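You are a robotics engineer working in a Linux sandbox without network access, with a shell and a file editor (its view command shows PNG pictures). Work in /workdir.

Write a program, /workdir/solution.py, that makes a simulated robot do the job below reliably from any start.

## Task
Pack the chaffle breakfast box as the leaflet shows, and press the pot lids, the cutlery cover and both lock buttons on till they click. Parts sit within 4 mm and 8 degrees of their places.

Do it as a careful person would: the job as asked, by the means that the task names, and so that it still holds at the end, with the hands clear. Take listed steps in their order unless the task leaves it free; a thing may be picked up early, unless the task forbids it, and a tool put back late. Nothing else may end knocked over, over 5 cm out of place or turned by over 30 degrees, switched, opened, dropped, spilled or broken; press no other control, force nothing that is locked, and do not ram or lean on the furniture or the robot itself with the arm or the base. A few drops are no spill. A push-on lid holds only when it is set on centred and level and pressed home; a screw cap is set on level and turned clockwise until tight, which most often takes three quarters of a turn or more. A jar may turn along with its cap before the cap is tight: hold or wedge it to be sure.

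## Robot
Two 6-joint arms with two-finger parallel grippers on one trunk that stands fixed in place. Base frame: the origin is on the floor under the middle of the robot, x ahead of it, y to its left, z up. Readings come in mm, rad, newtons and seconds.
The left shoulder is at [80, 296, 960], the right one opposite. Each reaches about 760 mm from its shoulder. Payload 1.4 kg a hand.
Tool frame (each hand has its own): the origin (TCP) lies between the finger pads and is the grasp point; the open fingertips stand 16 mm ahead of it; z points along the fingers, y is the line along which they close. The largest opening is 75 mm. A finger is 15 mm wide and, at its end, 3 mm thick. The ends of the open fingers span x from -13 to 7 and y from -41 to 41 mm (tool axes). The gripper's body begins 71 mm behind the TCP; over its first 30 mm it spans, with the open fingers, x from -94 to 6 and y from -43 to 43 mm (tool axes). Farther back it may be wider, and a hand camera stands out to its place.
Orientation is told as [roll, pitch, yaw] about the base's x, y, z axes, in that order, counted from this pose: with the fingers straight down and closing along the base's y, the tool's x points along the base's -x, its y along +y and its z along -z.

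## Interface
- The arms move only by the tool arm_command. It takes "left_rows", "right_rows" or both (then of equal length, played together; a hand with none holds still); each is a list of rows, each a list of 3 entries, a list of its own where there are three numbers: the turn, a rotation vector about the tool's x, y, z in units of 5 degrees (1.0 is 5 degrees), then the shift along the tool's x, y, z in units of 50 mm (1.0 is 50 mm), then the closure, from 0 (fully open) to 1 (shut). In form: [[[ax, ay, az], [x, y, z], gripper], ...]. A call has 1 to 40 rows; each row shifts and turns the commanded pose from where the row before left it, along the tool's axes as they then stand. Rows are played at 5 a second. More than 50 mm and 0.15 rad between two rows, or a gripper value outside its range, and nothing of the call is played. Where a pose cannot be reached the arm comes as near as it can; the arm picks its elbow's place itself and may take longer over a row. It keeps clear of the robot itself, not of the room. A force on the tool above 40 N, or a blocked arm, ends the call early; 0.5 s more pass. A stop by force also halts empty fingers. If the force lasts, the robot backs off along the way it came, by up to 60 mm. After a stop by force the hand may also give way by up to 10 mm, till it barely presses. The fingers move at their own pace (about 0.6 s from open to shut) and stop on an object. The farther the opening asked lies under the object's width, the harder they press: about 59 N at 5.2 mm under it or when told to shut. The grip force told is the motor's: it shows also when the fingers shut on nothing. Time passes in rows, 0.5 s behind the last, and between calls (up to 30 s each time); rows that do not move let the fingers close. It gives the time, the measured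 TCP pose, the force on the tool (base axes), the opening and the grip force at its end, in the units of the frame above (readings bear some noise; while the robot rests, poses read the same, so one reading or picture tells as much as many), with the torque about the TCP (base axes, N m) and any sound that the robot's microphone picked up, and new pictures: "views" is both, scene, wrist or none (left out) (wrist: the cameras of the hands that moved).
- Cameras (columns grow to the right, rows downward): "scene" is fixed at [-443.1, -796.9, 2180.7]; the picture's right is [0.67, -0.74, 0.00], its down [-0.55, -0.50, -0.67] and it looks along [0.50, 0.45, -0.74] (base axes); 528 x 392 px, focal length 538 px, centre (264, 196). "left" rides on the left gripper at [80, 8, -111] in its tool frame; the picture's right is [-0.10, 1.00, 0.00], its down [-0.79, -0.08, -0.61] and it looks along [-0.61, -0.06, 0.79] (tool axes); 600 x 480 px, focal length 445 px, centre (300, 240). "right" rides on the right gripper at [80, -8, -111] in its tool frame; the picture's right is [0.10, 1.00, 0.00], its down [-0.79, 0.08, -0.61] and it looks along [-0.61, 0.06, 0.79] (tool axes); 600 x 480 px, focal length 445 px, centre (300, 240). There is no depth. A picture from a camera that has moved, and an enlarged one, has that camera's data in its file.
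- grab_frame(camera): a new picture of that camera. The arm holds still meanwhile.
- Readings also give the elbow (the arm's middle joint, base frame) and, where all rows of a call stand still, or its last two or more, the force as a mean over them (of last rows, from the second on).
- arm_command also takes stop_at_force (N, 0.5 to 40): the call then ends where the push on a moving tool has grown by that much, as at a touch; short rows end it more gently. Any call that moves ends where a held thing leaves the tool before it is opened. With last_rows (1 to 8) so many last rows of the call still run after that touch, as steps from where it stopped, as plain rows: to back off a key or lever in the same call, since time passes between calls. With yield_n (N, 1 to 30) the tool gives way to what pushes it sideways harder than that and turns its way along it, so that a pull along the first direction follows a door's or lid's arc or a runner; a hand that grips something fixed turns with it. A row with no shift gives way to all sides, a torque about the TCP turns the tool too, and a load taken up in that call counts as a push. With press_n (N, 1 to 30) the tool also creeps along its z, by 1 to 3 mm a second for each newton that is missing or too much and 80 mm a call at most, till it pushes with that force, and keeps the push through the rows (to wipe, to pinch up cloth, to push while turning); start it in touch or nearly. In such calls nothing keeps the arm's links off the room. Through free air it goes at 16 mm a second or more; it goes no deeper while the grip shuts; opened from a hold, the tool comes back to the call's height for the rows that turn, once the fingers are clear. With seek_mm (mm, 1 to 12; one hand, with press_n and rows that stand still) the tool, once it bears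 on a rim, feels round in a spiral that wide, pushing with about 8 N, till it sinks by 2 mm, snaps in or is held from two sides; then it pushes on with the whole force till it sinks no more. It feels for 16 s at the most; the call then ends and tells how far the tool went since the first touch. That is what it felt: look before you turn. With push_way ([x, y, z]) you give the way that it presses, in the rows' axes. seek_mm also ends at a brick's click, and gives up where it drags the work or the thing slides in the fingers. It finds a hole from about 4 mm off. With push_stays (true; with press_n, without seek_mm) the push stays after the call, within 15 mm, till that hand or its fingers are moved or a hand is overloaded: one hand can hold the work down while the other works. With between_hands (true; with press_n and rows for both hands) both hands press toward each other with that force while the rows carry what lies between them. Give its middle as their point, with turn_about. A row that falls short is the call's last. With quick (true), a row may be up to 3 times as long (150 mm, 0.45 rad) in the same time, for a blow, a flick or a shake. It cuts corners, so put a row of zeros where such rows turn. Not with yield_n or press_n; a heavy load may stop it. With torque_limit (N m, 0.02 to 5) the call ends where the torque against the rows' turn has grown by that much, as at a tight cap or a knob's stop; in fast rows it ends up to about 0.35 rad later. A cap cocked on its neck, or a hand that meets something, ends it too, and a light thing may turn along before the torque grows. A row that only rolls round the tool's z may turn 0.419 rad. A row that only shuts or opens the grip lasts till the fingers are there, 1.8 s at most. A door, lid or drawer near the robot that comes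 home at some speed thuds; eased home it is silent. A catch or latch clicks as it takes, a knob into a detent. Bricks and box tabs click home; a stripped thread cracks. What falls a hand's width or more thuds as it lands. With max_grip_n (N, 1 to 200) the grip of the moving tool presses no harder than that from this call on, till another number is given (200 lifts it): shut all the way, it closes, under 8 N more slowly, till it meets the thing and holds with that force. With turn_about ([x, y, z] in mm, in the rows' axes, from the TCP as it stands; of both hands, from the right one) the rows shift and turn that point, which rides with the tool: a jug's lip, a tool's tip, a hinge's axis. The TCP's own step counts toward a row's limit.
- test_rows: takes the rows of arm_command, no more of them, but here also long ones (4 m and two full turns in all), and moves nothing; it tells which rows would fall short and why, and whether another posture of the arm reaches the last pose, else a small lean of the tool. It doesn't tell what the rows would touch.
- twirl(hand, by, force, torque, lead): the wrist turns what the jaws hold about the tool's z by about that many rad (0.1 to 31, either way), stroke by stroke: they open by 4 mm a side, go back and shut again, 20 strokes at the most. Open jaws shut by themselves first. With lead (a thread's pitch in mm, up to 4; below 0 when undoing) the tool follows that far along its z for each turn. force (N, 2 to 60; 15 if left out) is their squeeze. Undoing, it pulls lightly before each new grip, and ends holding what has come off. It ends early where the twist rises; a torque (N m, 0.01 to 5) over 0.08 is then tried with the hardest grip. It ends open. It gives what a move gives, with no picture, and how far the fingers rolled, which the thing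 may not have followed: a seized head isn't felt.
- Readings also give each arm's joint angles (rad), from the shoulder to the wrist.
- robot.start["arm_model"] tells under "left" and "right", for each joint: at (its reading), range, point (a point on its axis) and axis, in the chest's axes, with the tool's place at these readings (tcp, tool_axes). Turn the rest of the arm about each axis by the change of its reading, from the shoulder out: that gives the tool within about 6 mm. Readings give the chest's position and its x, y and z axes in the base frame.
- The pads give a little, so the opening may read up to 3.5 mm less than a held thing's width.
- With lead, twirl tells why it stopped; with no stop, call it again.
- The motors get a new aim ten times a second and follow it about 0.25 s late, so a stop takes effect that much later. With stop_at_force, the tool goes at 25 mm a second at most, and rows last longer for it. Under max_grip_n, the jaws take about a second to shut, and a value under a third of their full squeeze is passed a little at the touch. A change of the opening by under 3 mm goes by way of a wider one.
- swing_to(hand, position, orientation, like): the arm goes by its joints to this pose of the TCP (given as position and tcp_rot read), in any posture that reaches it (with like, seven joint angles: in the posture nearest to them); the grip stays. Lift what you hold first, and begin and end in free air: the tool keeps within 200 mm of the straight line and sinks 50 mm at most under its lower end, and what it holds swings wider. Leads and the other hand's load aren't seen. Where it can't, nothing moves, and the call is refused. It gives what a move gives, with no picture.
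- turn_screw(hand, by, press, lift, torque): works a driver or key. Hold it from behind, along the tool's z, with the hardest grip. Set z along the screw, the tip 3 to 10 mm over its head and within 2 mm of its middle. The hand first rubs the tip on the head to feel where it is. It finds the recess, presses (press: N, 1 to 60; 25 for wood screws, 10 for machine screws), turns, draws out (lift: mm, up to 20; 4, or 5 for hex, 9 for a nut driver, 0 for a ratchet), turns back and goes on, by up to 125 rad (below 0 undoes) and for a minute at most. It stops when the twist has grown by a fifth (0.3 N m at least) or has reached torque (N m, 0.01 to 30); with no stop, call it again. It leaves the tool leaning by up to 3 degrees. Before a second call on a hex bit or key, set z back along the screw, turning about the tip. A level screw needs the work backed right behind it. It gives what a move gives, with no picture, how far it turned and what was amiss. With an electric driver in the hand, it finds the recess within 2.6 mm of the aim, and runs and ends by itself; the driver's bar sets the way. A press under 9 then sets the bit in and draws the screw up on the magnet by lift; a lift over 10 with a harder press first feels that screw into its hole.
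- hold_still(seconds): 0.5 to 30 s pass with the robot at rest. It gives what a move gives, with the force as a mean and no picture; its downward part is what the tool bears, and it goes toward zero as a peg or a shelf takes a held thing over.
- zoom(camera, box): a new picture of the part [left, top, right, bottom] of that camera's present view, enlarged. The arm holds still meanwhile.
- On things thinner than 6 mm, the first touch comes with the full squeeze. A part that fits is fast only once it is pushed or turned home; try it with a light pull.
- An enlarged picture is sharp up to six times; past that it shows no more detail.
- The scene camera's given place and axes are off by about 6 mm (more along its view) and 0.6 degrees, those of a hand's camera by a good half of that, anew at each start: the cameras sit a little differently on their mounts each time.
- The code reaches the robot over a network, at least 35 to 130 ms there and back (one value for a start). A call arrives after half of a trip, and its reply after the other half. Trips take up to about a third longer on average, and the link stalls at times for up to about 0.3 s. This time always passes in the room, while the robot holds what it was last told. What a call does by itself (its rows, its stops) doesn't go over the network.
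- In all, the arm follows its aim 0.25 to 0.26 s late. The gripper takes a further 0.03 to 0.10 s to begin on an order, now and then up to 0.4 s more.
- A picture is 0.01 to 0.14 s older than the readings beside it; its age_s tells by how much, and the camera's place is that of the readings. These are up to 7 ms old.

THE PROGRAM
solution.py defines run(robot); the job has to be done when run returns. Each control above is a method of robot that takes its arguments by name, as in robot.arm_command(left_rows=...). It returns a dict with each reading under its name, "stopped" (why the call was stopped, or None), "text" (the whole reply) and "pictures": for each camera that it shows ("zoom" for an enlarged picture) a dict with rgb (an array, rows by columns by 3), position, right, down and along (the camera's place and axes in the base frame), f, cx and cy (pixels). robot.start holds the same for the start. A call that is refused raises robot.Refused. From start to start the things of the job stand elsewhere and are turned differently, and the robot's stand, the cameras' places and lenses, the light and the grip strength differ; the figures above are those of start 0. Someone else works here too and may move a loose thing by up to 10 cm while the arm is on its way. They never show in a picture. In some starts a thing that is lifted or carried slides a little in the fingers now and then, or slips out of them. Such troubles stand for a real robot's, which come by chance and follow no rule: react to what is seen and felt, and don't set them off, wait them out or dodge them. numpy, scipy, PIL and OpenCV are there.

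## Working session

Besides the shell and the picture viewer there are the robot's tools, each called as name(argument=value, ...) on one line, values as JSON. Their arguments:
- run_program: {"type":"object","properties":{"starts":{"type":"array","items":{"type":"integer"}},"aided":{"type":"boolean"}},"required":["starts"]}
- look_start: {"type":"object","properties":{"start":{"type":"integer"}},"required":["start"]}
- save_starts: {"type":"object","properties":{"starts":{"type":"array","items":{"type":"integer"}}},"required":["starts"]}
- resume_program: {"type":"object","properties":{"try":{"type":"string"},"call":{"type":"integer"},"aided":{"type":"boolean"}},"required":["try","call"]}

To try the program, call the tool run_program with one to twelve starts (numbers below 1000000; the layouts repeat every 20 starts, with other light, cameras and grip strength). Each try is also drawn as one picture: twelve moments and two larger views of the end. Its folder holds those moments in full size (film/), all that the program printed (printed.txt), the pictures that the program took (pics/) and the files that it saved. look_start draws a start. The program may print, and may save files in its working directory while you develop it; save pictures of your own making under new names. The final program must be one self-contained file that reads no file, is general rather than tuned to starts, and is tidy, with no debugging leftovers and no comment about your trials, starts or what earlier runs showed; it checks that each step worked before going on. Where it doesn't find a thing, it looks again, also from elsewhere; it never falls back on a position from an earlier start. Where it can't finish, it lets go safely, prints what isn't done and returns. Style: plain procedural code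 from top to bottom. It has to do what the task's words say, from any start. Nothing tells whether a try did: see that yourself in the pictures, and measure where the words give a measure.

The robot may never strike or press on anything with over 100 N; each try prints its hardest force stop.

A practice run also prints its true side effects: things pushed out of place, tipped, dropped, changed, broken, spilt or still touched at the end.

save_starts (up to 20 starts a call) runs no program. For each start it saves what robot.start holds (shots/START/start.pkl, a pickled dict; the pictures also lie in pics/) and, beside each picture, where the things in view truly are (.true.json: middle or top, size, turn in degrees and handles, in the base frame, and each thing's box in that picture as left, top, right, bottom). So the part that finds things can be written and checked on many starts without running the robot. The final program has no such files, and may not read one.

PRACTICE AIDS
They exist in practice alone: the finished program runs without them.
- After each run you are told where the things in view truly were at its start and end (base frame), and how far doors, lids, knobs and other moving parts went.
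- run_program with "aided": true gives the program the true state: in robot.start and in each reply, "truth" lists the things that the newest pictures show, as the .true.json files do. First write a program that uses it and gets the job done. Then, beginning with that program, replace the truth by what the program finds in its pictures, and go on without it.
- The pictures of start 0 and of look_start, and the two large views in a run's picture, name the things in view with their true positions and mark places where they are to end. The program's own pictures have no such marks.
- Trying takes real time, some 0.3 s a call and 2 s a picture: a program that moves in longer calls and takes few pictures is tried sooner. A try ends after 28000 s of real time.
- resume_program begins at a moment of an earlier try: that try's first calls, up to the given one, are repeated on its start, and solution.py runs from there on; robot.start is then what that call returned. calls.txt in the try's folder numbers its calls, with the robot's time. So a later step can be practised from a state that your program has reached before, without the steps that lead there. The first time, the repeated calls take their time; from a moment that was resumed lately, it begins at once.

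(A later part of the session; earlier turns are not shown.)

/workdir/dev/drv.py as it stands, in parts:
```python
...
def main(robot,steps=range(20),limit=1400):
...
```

View /tmp/m.png

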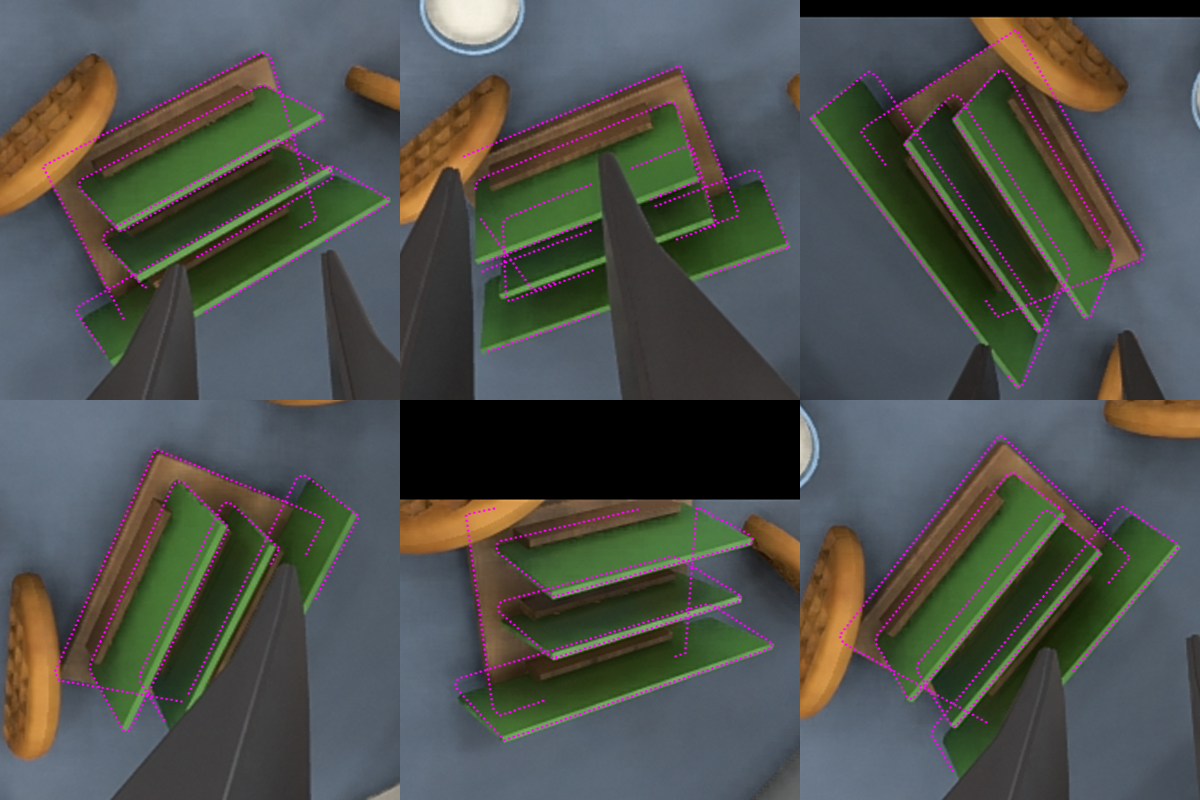

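```bash
cd /workdir; wc -l src/*; cat dev/drv.py
```

```text
   145 src/a_geometry.py
   126 src/b_models.py
   229 src/c_arm.py
   201 src/d_space.py
   346 src/e_vision.py
   140 src/f_looking.py
   211 src/g_finding.py
   331 src/h_grips.py
   250 src/i_observing.py
   323 src/j_handling.py
   306 src/k_job.py
  2608 total
"""development driver: logging, checkpoints, debug pictures"""
import sys; sys.path.insert(0,'/workdir/dev')
from u import *
import resource, core, u, functools, traceback, glob, zlib, json, re
START=os.getcwd().split('start')[-1]; CALLS=[0]; DEPTH=[0]
def L(*a):
    with open('log.txt','a') as f: print('%6.1f c%d p%d'%(WORLD.get('t') or 0,CALLS[0],len(u.LOG)),' '*DEPTH[0]+' '.join(x if isinstance(x,str) else '%.2f'%x if isinstance(x,float) else str(x) for x in a),file=f)
class Counting:
    def __init__(s,r): s.r=r; s.start=r.start; s.Refused=r.Refused
    def __getattr__(s,n):
        f=getattr(s.r,n)
        def g(**k):
            CALLS[0]+=1
            try: r=f(**k)
            except s.Refused as e: L('REFUSED',n,str(e)[:300]); raise
            tx=r.get('text','')
            extra=[l for l in tx.split('\n') if l.strip() and not re.match(r'(stops so far|t:|left_|right_|\w+ joints allow|chest|picture|truth|\s*(left|right|zoom|scene):)',l)]
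            if extra and n not in('grab_frame','zoom','swing_to'): L('TEXT',' | '.join(extra)[:400], *(['q']+[str(r[h+'_joint angles']) for h in SIDE if h+'_rows' in k] if 'reach' in tx else []))
            if 'truth' in r and r['truth']: WORLD['truth']=r['truth']
            return r
        return g
def wrap(name,pre=None,post=None):
    f=getattr(core,name)
    @functools.wraps(f)
    def g(*a,**k):
        if pre: L(name,*pre(*a,**k)); DEPTH[0]+=1
        try: r=f(*a,**k)
        finally: DEPTH[0]-=bool(pre)
        if post:
            o=post(r,*a,**k)
            if o is not None: L(name+' ->',*o)
        return r
    setattr(core,name,g)
def sd(M): v=unscrew(M); return str(np.r_[v[:3],v[3:]/DEG].round(1))
def tdesc(t): return 'lean%.0f roll%.0f'%(np.degrees(np.arccos(-t[2,2])),np.degrees(np.arcsin(abs(t[2,1]))))
def snap(views,parts,tag):
    ims=[draw(v,[(KINDS[p['kind']],p['pose'],(255,0,255) if k==len(parts)-1 else (0,255,255)) for k,p in enumerate(parts)]) for v in views]
    os.makedirs('dbg',exist_ok=True)
    for v,im in zip(views,ims): cv2.imwrite('dbg/%03d.jpg'%v.get('n',0),im[...,::-1],[cv2.IMWRITE_JPEG_QUALITY,88])
def true_rel(part):
    T=WORLD.get('truth') or []; b=[t for t in T if t['name']=='breakfast box']; box=WORLD['box']['pose']
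    c=[t for t in T if NAMES.get(t['name'],t['name'])==part['kind']]
    if not b or not c: return ''
    B=shift(*b[0]['centre'][:2],740)@about(2,b[0]['yaw']*DEG); mine=apply(inverse(box),[centre_of(part)])[0]
    e=min((apply(inverse(B),[t['centre']])[0]-mine for t in c),key=norm); return 'truth-mine '+str(e.round(1))
def hooks():
    record()
    oo=core.observe
    def observe(views,things):
        core.update_held(); b=[p['pose'].copy() for p,_ in things]; r=oo(views,things)
        L('observe',*['%s s%.2f d%s'%(p['kind'],s,sd(inverse(B)@p['pose'])) for (p,_),s,B in zip(things,r[1],b)],'warp',*[sd(inverse(tool_pose(v['hand']))@r[0][v['hand']]@tool_pose(v['hand'])) for v in views[-1:]],true_rel(things[-1][0]))
        snap(views,[p for p,_ in things],'o'); return r
    core.observe=observe
    sh=core.find_in_hand
    def still_held(part,views,*a):
        g=part['grasp'].copy(); r=sh(part,views,*a); core.update_held(); snap(views,[part],'h')
        if not r or abs(g-part['grasp']).max()>0: L('in_hand',r,'slid',sd(part['grasp']@inverse(g)))
        return r
    core.find_in_hand=still_held
    wrap('grab',lambda h,p,g:(h,p['kind'],centre_of(p).round(),'mark',float(g['mark'][0]),'which',g['which'][0],'span %.0f'%g['span'][0],'' if g['sound'][0] else 'UNSOUND',tdesc(p['pose']@g['tool'][0]),'at',g['grip'][0][:3,3].round(),'slant',str((unscrew(g['tool'][0]@inverse(g['grip'][0]))[3:]/DEG).round())),lambda r,h,p,g:('opening',ARMS[h]['opening']))
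    wrap('set_down',lambda p,t,w,b=None:(p['hand'],p['kind'],t['poses'](w)[0][:3,3].round(),'drop',float(t['drop'](w)[0]),tdesc(t['poses'](w)[0]@inverse(p['grasp']))))
    wrap('hand_over',lambda p,plan:(p['hand'],p['kind'],plan['pose'][:3,3].round(),plan['taken']['grip'][0][:3,3].round(),'mark',float(plan['mark'])))
    wrap('look_for',lambda p:(p['kind'],),lambda r,p:(centre_of(p).round(),p['pose'][2,:3].round(2)))
    wrap('find_box',lambda:(),lambda r:(WORLD['box']['pose'][:3,3].round(),))
    wrap('recover',lambda t:SETBACKS.__setitem__(0,SETBACKS[0]+1) or ('!!!',str(t) if isinstance(t,Setback) else ''.join(traceback.format_exception(t))[-900:],[a['opening'] for a in ARMS.values()]))
    wrap('press_home',lambda p:(p['kind'],),lambda r,p:(r,)); wrap('find_anyhow',None,lambda r,n,*a:(n,[(p[:3,3].round(),p[2,:3].round(2)) for p in r]))
    wrap('let_go',None,lambda r,h,s:(ARMS[h]['opening'],) if s==3 else None)
    ol=core.look_from
    def look_from(*a):
        if WORLD['t']>LIMIT[0]: raise TimeUp()
        return ol(*a)
    core.look_from=look_from
    wrap('lower',None,lambda r,h,g,hs,*a:(np.round(hs,1),'left',float(r),'F',ARMS[h]['force'].round(),'xy',(tool_pose(h)-g)[:2,3].round(1)))
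    wrap('settle',None,lambda r,h,g,tol=0.7,*a,**k:(r.round(1),) if norm(r)>tol*1.4 else None)
    wrap('drag',lambda h,t,l,p:(l['kind'],sd(inverse(l['pose'])@p),tdesc(t)),lambda r,h,t,l,p:(centre_of(l).round(),)); wrap('press',lambda h,g,p,n:(h,),lambda r,h,g,p,n:(WORLD['heard']-n,(apply(tool_pose(h),[p])-apply(g,[p]))[0].round(1)))
    wrap('find_again',None,lambda r,p,v,*a:(p['kind'],r,centre_of(p).round(),float(heading(p['pose'])/DEG)))
    os_=core.send
    def send(hand,*a,**k):
        q0=ARMS[hand]['q'].copy(); a0=ARMS[hand]['aim'].copy(); r=os_(hand,*a,**k)
        with open('sends.pkl','ab') as f: pickle.dump((hand,q0,a0,ARMS[hand]['aim'],ARMS[hand]['q'],ARMS[hand]['force'],sys._getframe(1).f_code.co_name,sys._getframe(2).f_code.co_name,ARMS[hand]['part'] and ARMS[hand]['part']['kind']),f)
        return r
    core.send=send
    wrap('way_down',None,lambda r,*a:(float(top_mark(r)),))
    wrap('box_goal',None,lambda r:(WORLD['box']['pose'][:2,3].round(),r[0][:2,3].round(),[p['kind'] for p in r[1]]))
    wrap('seat_error',None,lambda r,p,s:(p['kind'],r[0].round(1),float(r[1])))
def checkpoint(step):
    WORLD['step']=step; core.read(WORLD['robot'].hold_still(seconds=0.5))
    b=zlib.compress(pickle.dumps((ARMS,{k:v for k,v in WORLD.items() if k!='robot'},PARTS,SIGHTINGS,SPOTS,CALLS[0])),1)
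    open('/workdir/ck/%s_%.1f.ck'%(START,WORLD['t']),'wb').write(b); L('=== CHECKPOINT step',step,'call',CALLS[0],'cpu %.0f'%time.process_time(),'rss',resource.getrusage(0).ru_maxrss//1024,time.strftime('%H:%M'))
def restore(name):
    a,w,p,s,sp,c=pickle.loads(zlib.decompress(open(name,'rb').read())); ARMS.clear(); ARMS.update(a); WORLD.update(w); PARTS[:]=p; SIGHTINGS[:]=s; SPOTS[:]=sp; CALLS[0]=c
def setup(robot):
    hooks(); robot=Counting(robot); t=robot.start['t']
    if t>1:
        restore(min(glob.glob('/workdir/ck/%s_*.ck'%START),key=lambda f:abs(float(f.split('_')[-1][:-3])-t))); WORLD['robot']=robot; core.read(robot.start)
    return robot
class TimeUp(Exception): pass
def prepare(robot):
    robot=setup(robot); core.print=lambda *a:None
    if robot.start['t']<1:
        core.begin(robot); WORLD['tag']='cal'; core.make_ready(); WORLD['tag']='work'; checkpoint(0)
        if int(START)<20 and not os.path.exists('/workdir/states/start'+START): os.makedirs('/workdir/states/start'+START); save_state('/workdir/states/start%s/state.pkl'%START)
def main(robot,steps=range(20),limit=1400):
    k=-1; failed=[]; LIMIT[0]=limit
    try:
        prepare(robot)
        for k in [k for k in steps if k>=WORLD['step']]:
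            L('##### STEP',k,STEPS[k][0])
            try: core.persist(core.do_step,*STEPS[k],tries=TRIES[0])
            except TROUBLES as e:
                L('GIVING UP STEP',k,str(e)); failed.append((k,str(e))); core.make_safe()
                if k in(0,10,11,14): break
                bad=[p for p in PARTS if p['kind']==STEPS[k][0] and not p.get('done')]
                bad=max(bad,key=lambda p:(p['pose'] is None,bool(p.get('lost')),p['pose'] is not None and norm(centre_of(p)-shoulder('left')))); bad.update(done=True,lost=False)
                if bad['pose'] is None: PARTS[:]=[p for p in PARTS if p is not bad]
            checkpoint(k+1)
        core.make_safe(); print('ended, setbacks',SETBACKS[0],'failed',failed)
    except TimeUp: L('TIME UP',k); print('time up at',k,failed)
    except Exception: L(traceback.format_exc()[-1500:]); print('FAILED',k)
TRIES=[6]; SETBACKS=[0]; LIMIT=[1e9]
```

```bash
cd /workdir; cat src/k_job.py
```

```text
# ---------------------------------------------------------------- the job

# The leaflet's steps in their order: the part, what it goes on, and its seat there.
STEPS = ([('long divider', 'box', shift(z=FLOOR) @ about(2, np.pi / 2))]
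         + [('short divider', 'box', shift(x, y, FLOOR)) for x, y in zip((-55, 55), DIVIDER_ROWS)]
         + [('sausage', 'box', shift(55.2, y, FLOOR + 0.2)) for y in SAUSAGE_ROWS[::-1]]
         + [('ice pack', 'box', shift(-55.2, 66.2, FLOOR))]
         + [('chaffle', 'box', shift(-55.2, y, FLOOR)) for y in CHAFFLE_ROWS]
         + [(pot, 'box', shift(x, RING_ROW, FLOOR)) for pot, x in zip(('syrup pot', 'cheese pot'), RINGS)]
         + [('pot lid', pot, shift(z=29)) for pot in ('syrup pot', 'cheese pot')]
         + [('lid', 'box', shift(z=RIM))]
         + [('button', 'box', shift(x, 0, RIM + 4.9)) for x in PINS]
         + [('fork', 'lid', shift(0, 11.8, 4.2)), ('spoon', 'lid', shift(0, -11.8, 4.2)), ('cover', 'lid', shift(z=7.3))])
FLAT = ('dividers', 'lid', 'ice pack', 'rack', 'cover', 'board', 'cheese pot', 'syrup pot', 'fork', 'spoon', 'pot lid', 'button')
FIXED = ('rack', 'board', 'stand')


def lacking(name):
    return max(sum(step[0] == name for step in STEPS), 1) - sum(part['kind'] == name for part in PARTS)


def take_stock():
    """Looks over the table and finds all that is on it."""
    y, PARTS[1:] = WORLD['box']['pose'][1, 3], []
    views = survey((260, y - 520), (830, y + 600))
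    map_table(views)
    low, high = table_corners()
    for names, flat in ((FLAT, True), (('ice pack', 'chaffle', 'sausage'), False)):
        for name in filter(lacking, names):
            PARTS.extend(dict(kind=name, pose=pose, hand=None) for pose in find(name, views, low - 40, high + 40, lacking(name), flat))
        if flat:
            recalibrate(views, list(PARTS))
    for stand in [part for part in PARTS if part['kind'] == 'dividers']:
        stand['kind'] = 'stand'
        PARTS.extend(dict(kind=name, pose=stand['pose'] @ pose, hand=None, on=stand) for name, pose in IN_STAND)
    for name, _, _ in STEPS:
        if lacking(name):
            PARTS.append(dict(kind=name, pose=None, hand=None))
            look_for(PARTS[-1])


def choose_pick(part, task):
    """The hand and the grip for picking a part up, if any: one that can set it down too, or else pass it on."""
    name, maps, options = part['kind'], relief(), []
    taken = {hand: leavings(hand, name, task) for hand in SIDE}
    for hand in hands_for(part['pose']):
        grips = picks(hand, part, maps)
        if len(grips['mark']):
            options.append((top_mark(grips) - 20, hand, grips))
            if len(taken[hand]['mark']) and grips['sound'][0]:
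                both = improved(hand, name, varied(grips, 250), [taking(part, maps), task])
                options.append((top_mark(both), hand, both))
    for mark, hand, grips in list(options):
        hope = mark + 20 + top_mark(taken[OTHER[hand]]) - 8
        if 'leave' not in grips and grips['sound'][:1].any() and hope > max(option[0] for option in options) and KINDS[name]['size'][0] > 60:
            plan = plan_handover(hand, name, grips, taken[OTHER[hand]], maps)
            if plan:
                options.append((plan['mark'] - 9.5, hand, plan['given']))
    if not options:
        return None, None
    _, hand, grips = max(options, key=lambda option: (option[2]['sound'][:1].any(), option[0]))
    return hand, some_of(grips, [0])


def park(part, hands):
    """Stands a held part on the table, within reach of one of the hands."""
    task = parking(part, relief(), hands)
    way = way_down(part, task)
    if not len(way['mark']):
        raise Setback(f'there is no way to set the {part["kind"]} down')
    set_down(part, task, way['leave'])


def change_grip(part, task, direct):
    """Passes a held part on, or stands it on the table, if that makes for a better grip; tells whether it did."""
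    hand, name, maps = part['hand'], part['kind'], relief()
    taken, large = leavings(OTHER[hand], name, task), KINDS[name]['size'][0] > 60
    if large and top_mark(taken) - 7.5 > top_mark(direct):
        plan = plan_handover(hand, name, in_hand(part), taken, maps)
        if plan and plan['taken']['mark'][0] - 7.5 > top_mark(direct):
            hand_over(part, plan)
            return True
    if len(direct['mark']):
        return False
    if 'divider' in name or part['which'] and name != 'lid':
        grips = best_of(square_grips(name, 1500))
        plan = plan_handover(hand, name, in_hand(part), some_of(grips, grips['which'] == 0), maps)
        if plan:
            hand_over(part, plan)
            return True
    park(part, [hand if top_mark(leavings(hand, name, task)) > top_mark(taken) else OTHER[hand]])
    return True


def recover(trouble):
    """Gets the hands clear after a setback and finds what has been lost."""
    print('trying again, because', trouble)
    for hand, arm in ARMS.items():
        update_held()
        part = arm['part']
        if part and not feels(hand, part['width']):
            part['lost'] = True
            let_go(hand, 15)
        elif part and part.pop('astray', False):
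            park(part, [hand])
            part['lost'] = True
        if headroom(hand, true_joints(hand)[None], relief())[0] < 0:
            rise(hand, 20)
    for hand, arm in ARMS.items():
        if not arm['part'] and arm_gap(hand, true_joints(hand)) < 60:
            travel(hand, home(hand))
    for part in PARTS:
        if part is WORLD['box'] and part['pose'] is None:
            return
        if part.get('lost') or part['pose'] is None:
            look_for(part)
            part['lost'] = False


def persist(action, *arguments, tries=10):
    """Does an action, and tries it anew after each setback."""
    trouble = None
    for _ in range(tries):
        try:
            if trouble:
                recover(trouble)
            return action(*arguments)
        except TROUBLES as setback:
            trouble = setback
    raise trouble


def take_up(part, task_for):
    """Picks a part up with a task in mind; a far divider is first drawn near enough for a sound grip."""
    while True:
        hand, grips = choose_pick(part, task_for(relief([part])))
        if hand and grips['sound'][0] or lowest(part)['kind'] != 'stand' or part.get('fetches', 0) >= 4:
            break
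        fetch(part)
        part['fetches'] = part.get('fetches', 0) + 1
    if not hand:
        part['lost'] = True
        raise Setback(f'no hand can get hold of the {part["kind"]}')
    pick_up(hand, part, grips)


def deliver(part, task_for, base=None):
    """Takes a part to where a task wants it, changing the grip on the way if need be; returns the hand that left it."""
    for _ in range(4):
        if not part['hand']:
            take_up(part, task_for)
        hand, task = part['hand'], task_for(relief())
        way = way_down(part, task)
        if top_mark(way) > 2.5 or not change_grip(part, task, way):
            set_down(part, task, way['leave'], base)
            return hand
    raise Setback(f'no grip serves for the {part["kind"]}')


def box_goal():
    """Where the box is within easy reach with few things in the way, and those things."""
    box, others = WORLD['box']['pose'], standing([WORLD['box']])
    dx, dy = (v.ravel() for v in np.meshgrid(np.arange(0., -200, -5), np.arange(-100., 101, 10)))
    corners = apply(shift(dx, dy) @ box, panel(-55, 55, -65, 65, 0))[..., :2]
    far = np.min([norm(corners - shoulder(hand)[:2]) for hand in SIDE], 0).max(1)
    costs = (np.maximum(far - 500, 0) / 18) ** 2 + np.hypot(dx, dy) / 300 + 0.3 * (np.hypot(dx, dy) > 0)
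    costs[box[0, 3] + dx - 105 < table_corners()[0][0]] = np.inf
    waiting = [part for part in others if not part.get('done')]
    for name, on, seat in STEPS:
        for part in [part for part in waiting if part['kind'] == name and on == 'box'][:1]:
            waiting = [other for other in waiting if other is not part]
            reaches = {hand: norm((centre_of(part) - shoulder(hand))[:2]) for hand in SIDE}
            hands = [hand for hand in SIDE if reaches[hand] <= max(580, min(reaches.values()))]
            far = np.min([norm(((shift(dx, dy) @ box @ seat)[:, :3, 3] - shoulder(hand))[:, :2]) for hand in hands], 0)
            costs += np.clip((far - 550) / 60, 0, 1) * (2 if 'divider' in name else 0.8)
    shares, in_way = np.linspace(0.2, 1, 5)[:, None], []
    for part in others:
        points = apply(part['pose'], KINDS[part['kind']]['cloud'])
        local = abs(apply(inverse(shift(dx * shares, dy * shares) @ box), points)[..., :2]) - [111 + 24 * (points[:, 2].max() > TABLE + 48), 83]
        gaps = local.max(-1).min(-1)
        in_way.append((gaps.min(0) < min(6, gaps[:, dx ** 2 + dy ** 2 == 0].min() - 1)) | (gaps[-1] < (6 if part['kind'] in FIXED else 15)))
        costs += in_way[-1] * (100 if part['kind'] in FIXED or 'divider' in part['kind'] else 1 + KINDS[part['kind']]['size'][0] / 150)
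    k = costs.argmin()
    return shift(dx[k], dy[k]) @ box, [part for part, hit in zip(others, in_way) if hit[k] and part['kind'] not in FIXED]


def drag_box(goal):
    """Draws the box over the table by its wall."""
    box, maps, options = WORLD['box'], relief(), []
    move = shift(*(goal - box['pose'])[:2, 3], 0)
    for hand in [hand for hand in SIDE if not ARMS[hand]['part']]:
        grips = picks(hand, box, maps)
        ease = comfort(hand, move @ box['pose'] @ grips['tool'])
        options.append((hand, best_of({**grips, 'mark': np.where(ease > 0.2, grips['mark'] + ease, -np.inf)}, 1)))
    hand, grips = max(options, key=lambda option: top_mark(option[1]))
    if not len(grips['mark']):
        raise Setback('no hand can get hold of the box')
    grab(hand, box, grips)
    drag(hand, move @ tool_pose(hand), box, move @ box['pose'])
    last_look(hand, box, tool_pose(hand) @ shift(z=HOVER), relief())


def bring_box_near():
    """Draws the box to where the arms reach into all of it, having put aside what is in the way."""
    box = WORLD['box']
    goal, in_way = box_goal()
    if norm((goal - box['pose'])[:2, 3]) > 8:
        lane = [solid(np.vstack([apply(pose, block(-135, 135, -95, 95, 0, RIM)) for pose in (box['pose'], goal)]))]
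        for part in [arm['part'] for arm in ARMS.values() if arm['part'] and in_way] + in_way:
            deliver(part, lambda maps: parking(part, maps, list(SIDE), lane))
        drag_box(goal)
    box['place'] = box['pose']


def seat_error(part, pose):
    """How far (mm) and by what angle (degrees) a part is off its seat; of cutlery, the roll is not judged."""
    shape = KINDS[part['kind']]
    turns = unscrew(inverse(pose) @ part['pose'] @ shape['alike'])[:, 3:] * [part['kind'] not in RELEASE, 1, 1]
    return centre_of(part) - apply(pose, [shape['middle']])[0], norm(turns).min() / DEG


def in_seat(part, pose):
    miss, angle = seat_error(part, pose)
    return norm(np.maximum(miss, [-99, -99, 0])) < 3.4 and angle < 7


def check_seat(hand, part, seat):
    """Looks from both hands whether a part that has just been let go sits as it should."""
    views = look_at_both(hand, part, [true_joints(hand)])
    seated, free = (fit_widely(part, views, resting(part, 3, 4, loose), part['pose'])[2] for loose in (0.6, 4))
    prior = resting(part, 3, 4, 0.6 if seated > min(free - 0.1, 0.7) else 4)
    if observe(views, bearers(part['on']) + [(part, prior)])[1][-1] < 0.35:
        part.update(lost=True, on=None)
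        raise Setback(f'the {part["kind"]} is not in its seat')
    if not in_seat(part, part['on']['pose'] @ seat):
        raise Setback(f'the {part["kind"]} sits askew')


def pack(part, base, seat):
    """Puts a part into its seat, unless it has just been found there, and presses it home if it is to click."""
    name = part['kind']
    if part.pop('found', False) and not part['hand'] and in_seat(part, base['pose'] @ seat):
        part.update(on=base, seat=seat)
    else:
        hand = deliver(part, lambda maps: seating(part, base['pose'] @ seat, maps), base)
        if name not in PRESSED or not part['clicked']:
            check_seat(hand, part, seat)
    if name in PRESSED and not part.get('clicked') and not press_home(part):
        part['presses'] = part.get('presses', 0) + 1
        if part['presses'] < 2 or seat_error(part, base['pose'] @ seat)[0][2] > 1:
            raise Setback(f'the {name} has not clicked')
    part['done'] = True


def do_step(name, on, seat):
    """One step of the leaflet, with the part of its kind that is best to be had."""
    box, base = WORLD['box'], next(part for part in PARTS if part['kind'] == on)
    if 'place' not in box or norm((box['pose'] - box['place'])[:2, 3]) > 25:
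        bring_box_near()

    def distance(part):
        return min(norm(centre_of(part) - shoulder(hand)) for hand in SIDE) * (-1 if 'divider' in name else 1)
    part = min((part for part in PARTS if part['kind'] == name and not part.get('done')),
               key=lambda part: (not part['hand'], part.get('on') is not base, distance(part)))
    if name == 'lid' and not part['hand'] and part['pose'][1, 0] > 0:
        part['pose'] = part['pose'] @ about(2, np.pi)
    pack(part, base, seat)


def make_ready():
    """Finds the box, calibrates both arms on it and takes stock of the table."""
    persist(find_box)
    for hand in ('right', 'left'):
        persist(calibrate_arm, hand)
        persist(travel, hand, home(hand))
    persist(take_stock, tries=3)


def make_safe():
    """Sets down what the hands hold and takes them clear of the table."""
    for hand, arm in ARMS.items():
        with contextlib.suppress(*TROUBLES):
            if arm['part']:
                persist(park, arm['part'], [hand], tries=2)
        with contextlib.suppress(*TROUBLES):
            grip(hand, max(arm['opening'], 30))
            arm['part'] = None
            if headroom(hand, true_joints(hand)[None], relief())[0] < 0:
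                rise(hand, 20)
            travel(hand, home(hand))


def run(robot):
    left = list(STEPS)
    try:
        begin(robot)
        make_ready()
        while left:
            persist(do_step, *left[0])
            left.pop(0)
    except TROUBLES as trouble:
        print('stopped, because', trouble)
    make_safe()
    print('not in place: ' + ', '.join(step[0] for step in left) if left else 'the box is packed')
```

```bash
cd /workdir; cat > solution.py <<'E'
import sys; sys.path.insert(0,'/workdir/dev'); import drv
def run(robot): drv.main(robot)
E
cd dev; (timeout 400 python3 dry.py 5 | tail -30) & (timeout 400 python3 dry.py 14 | tail -30); wait
```

```text
start14 t708 cpu59 -1: gLl1 parkl1 gRl7 parkl7 gRl1 parkl1 gRl1 parkl1 gLl10 parkl16 gRl25 drag160/0 | 0lo: gLl22~19 drag44/-9 gRl66 HO seatl20 | 7ch: gLl1w1 HO seatl17
start5 t680 cpu62 -1: gRl1 parkl1 gLl1 parkl1 gRl6 parkl6 gRl6 parkl6 gRl2 drag163/0 | 0lo: gLl45~21 drag37/-0 gLl45 seatl45 | 3sa: gLl7 HO seatl13 | 5ic: gLl43 parkl43 gRl18 seatl17d26 | 7ch: gLl4w1 HO seatl8d1
```

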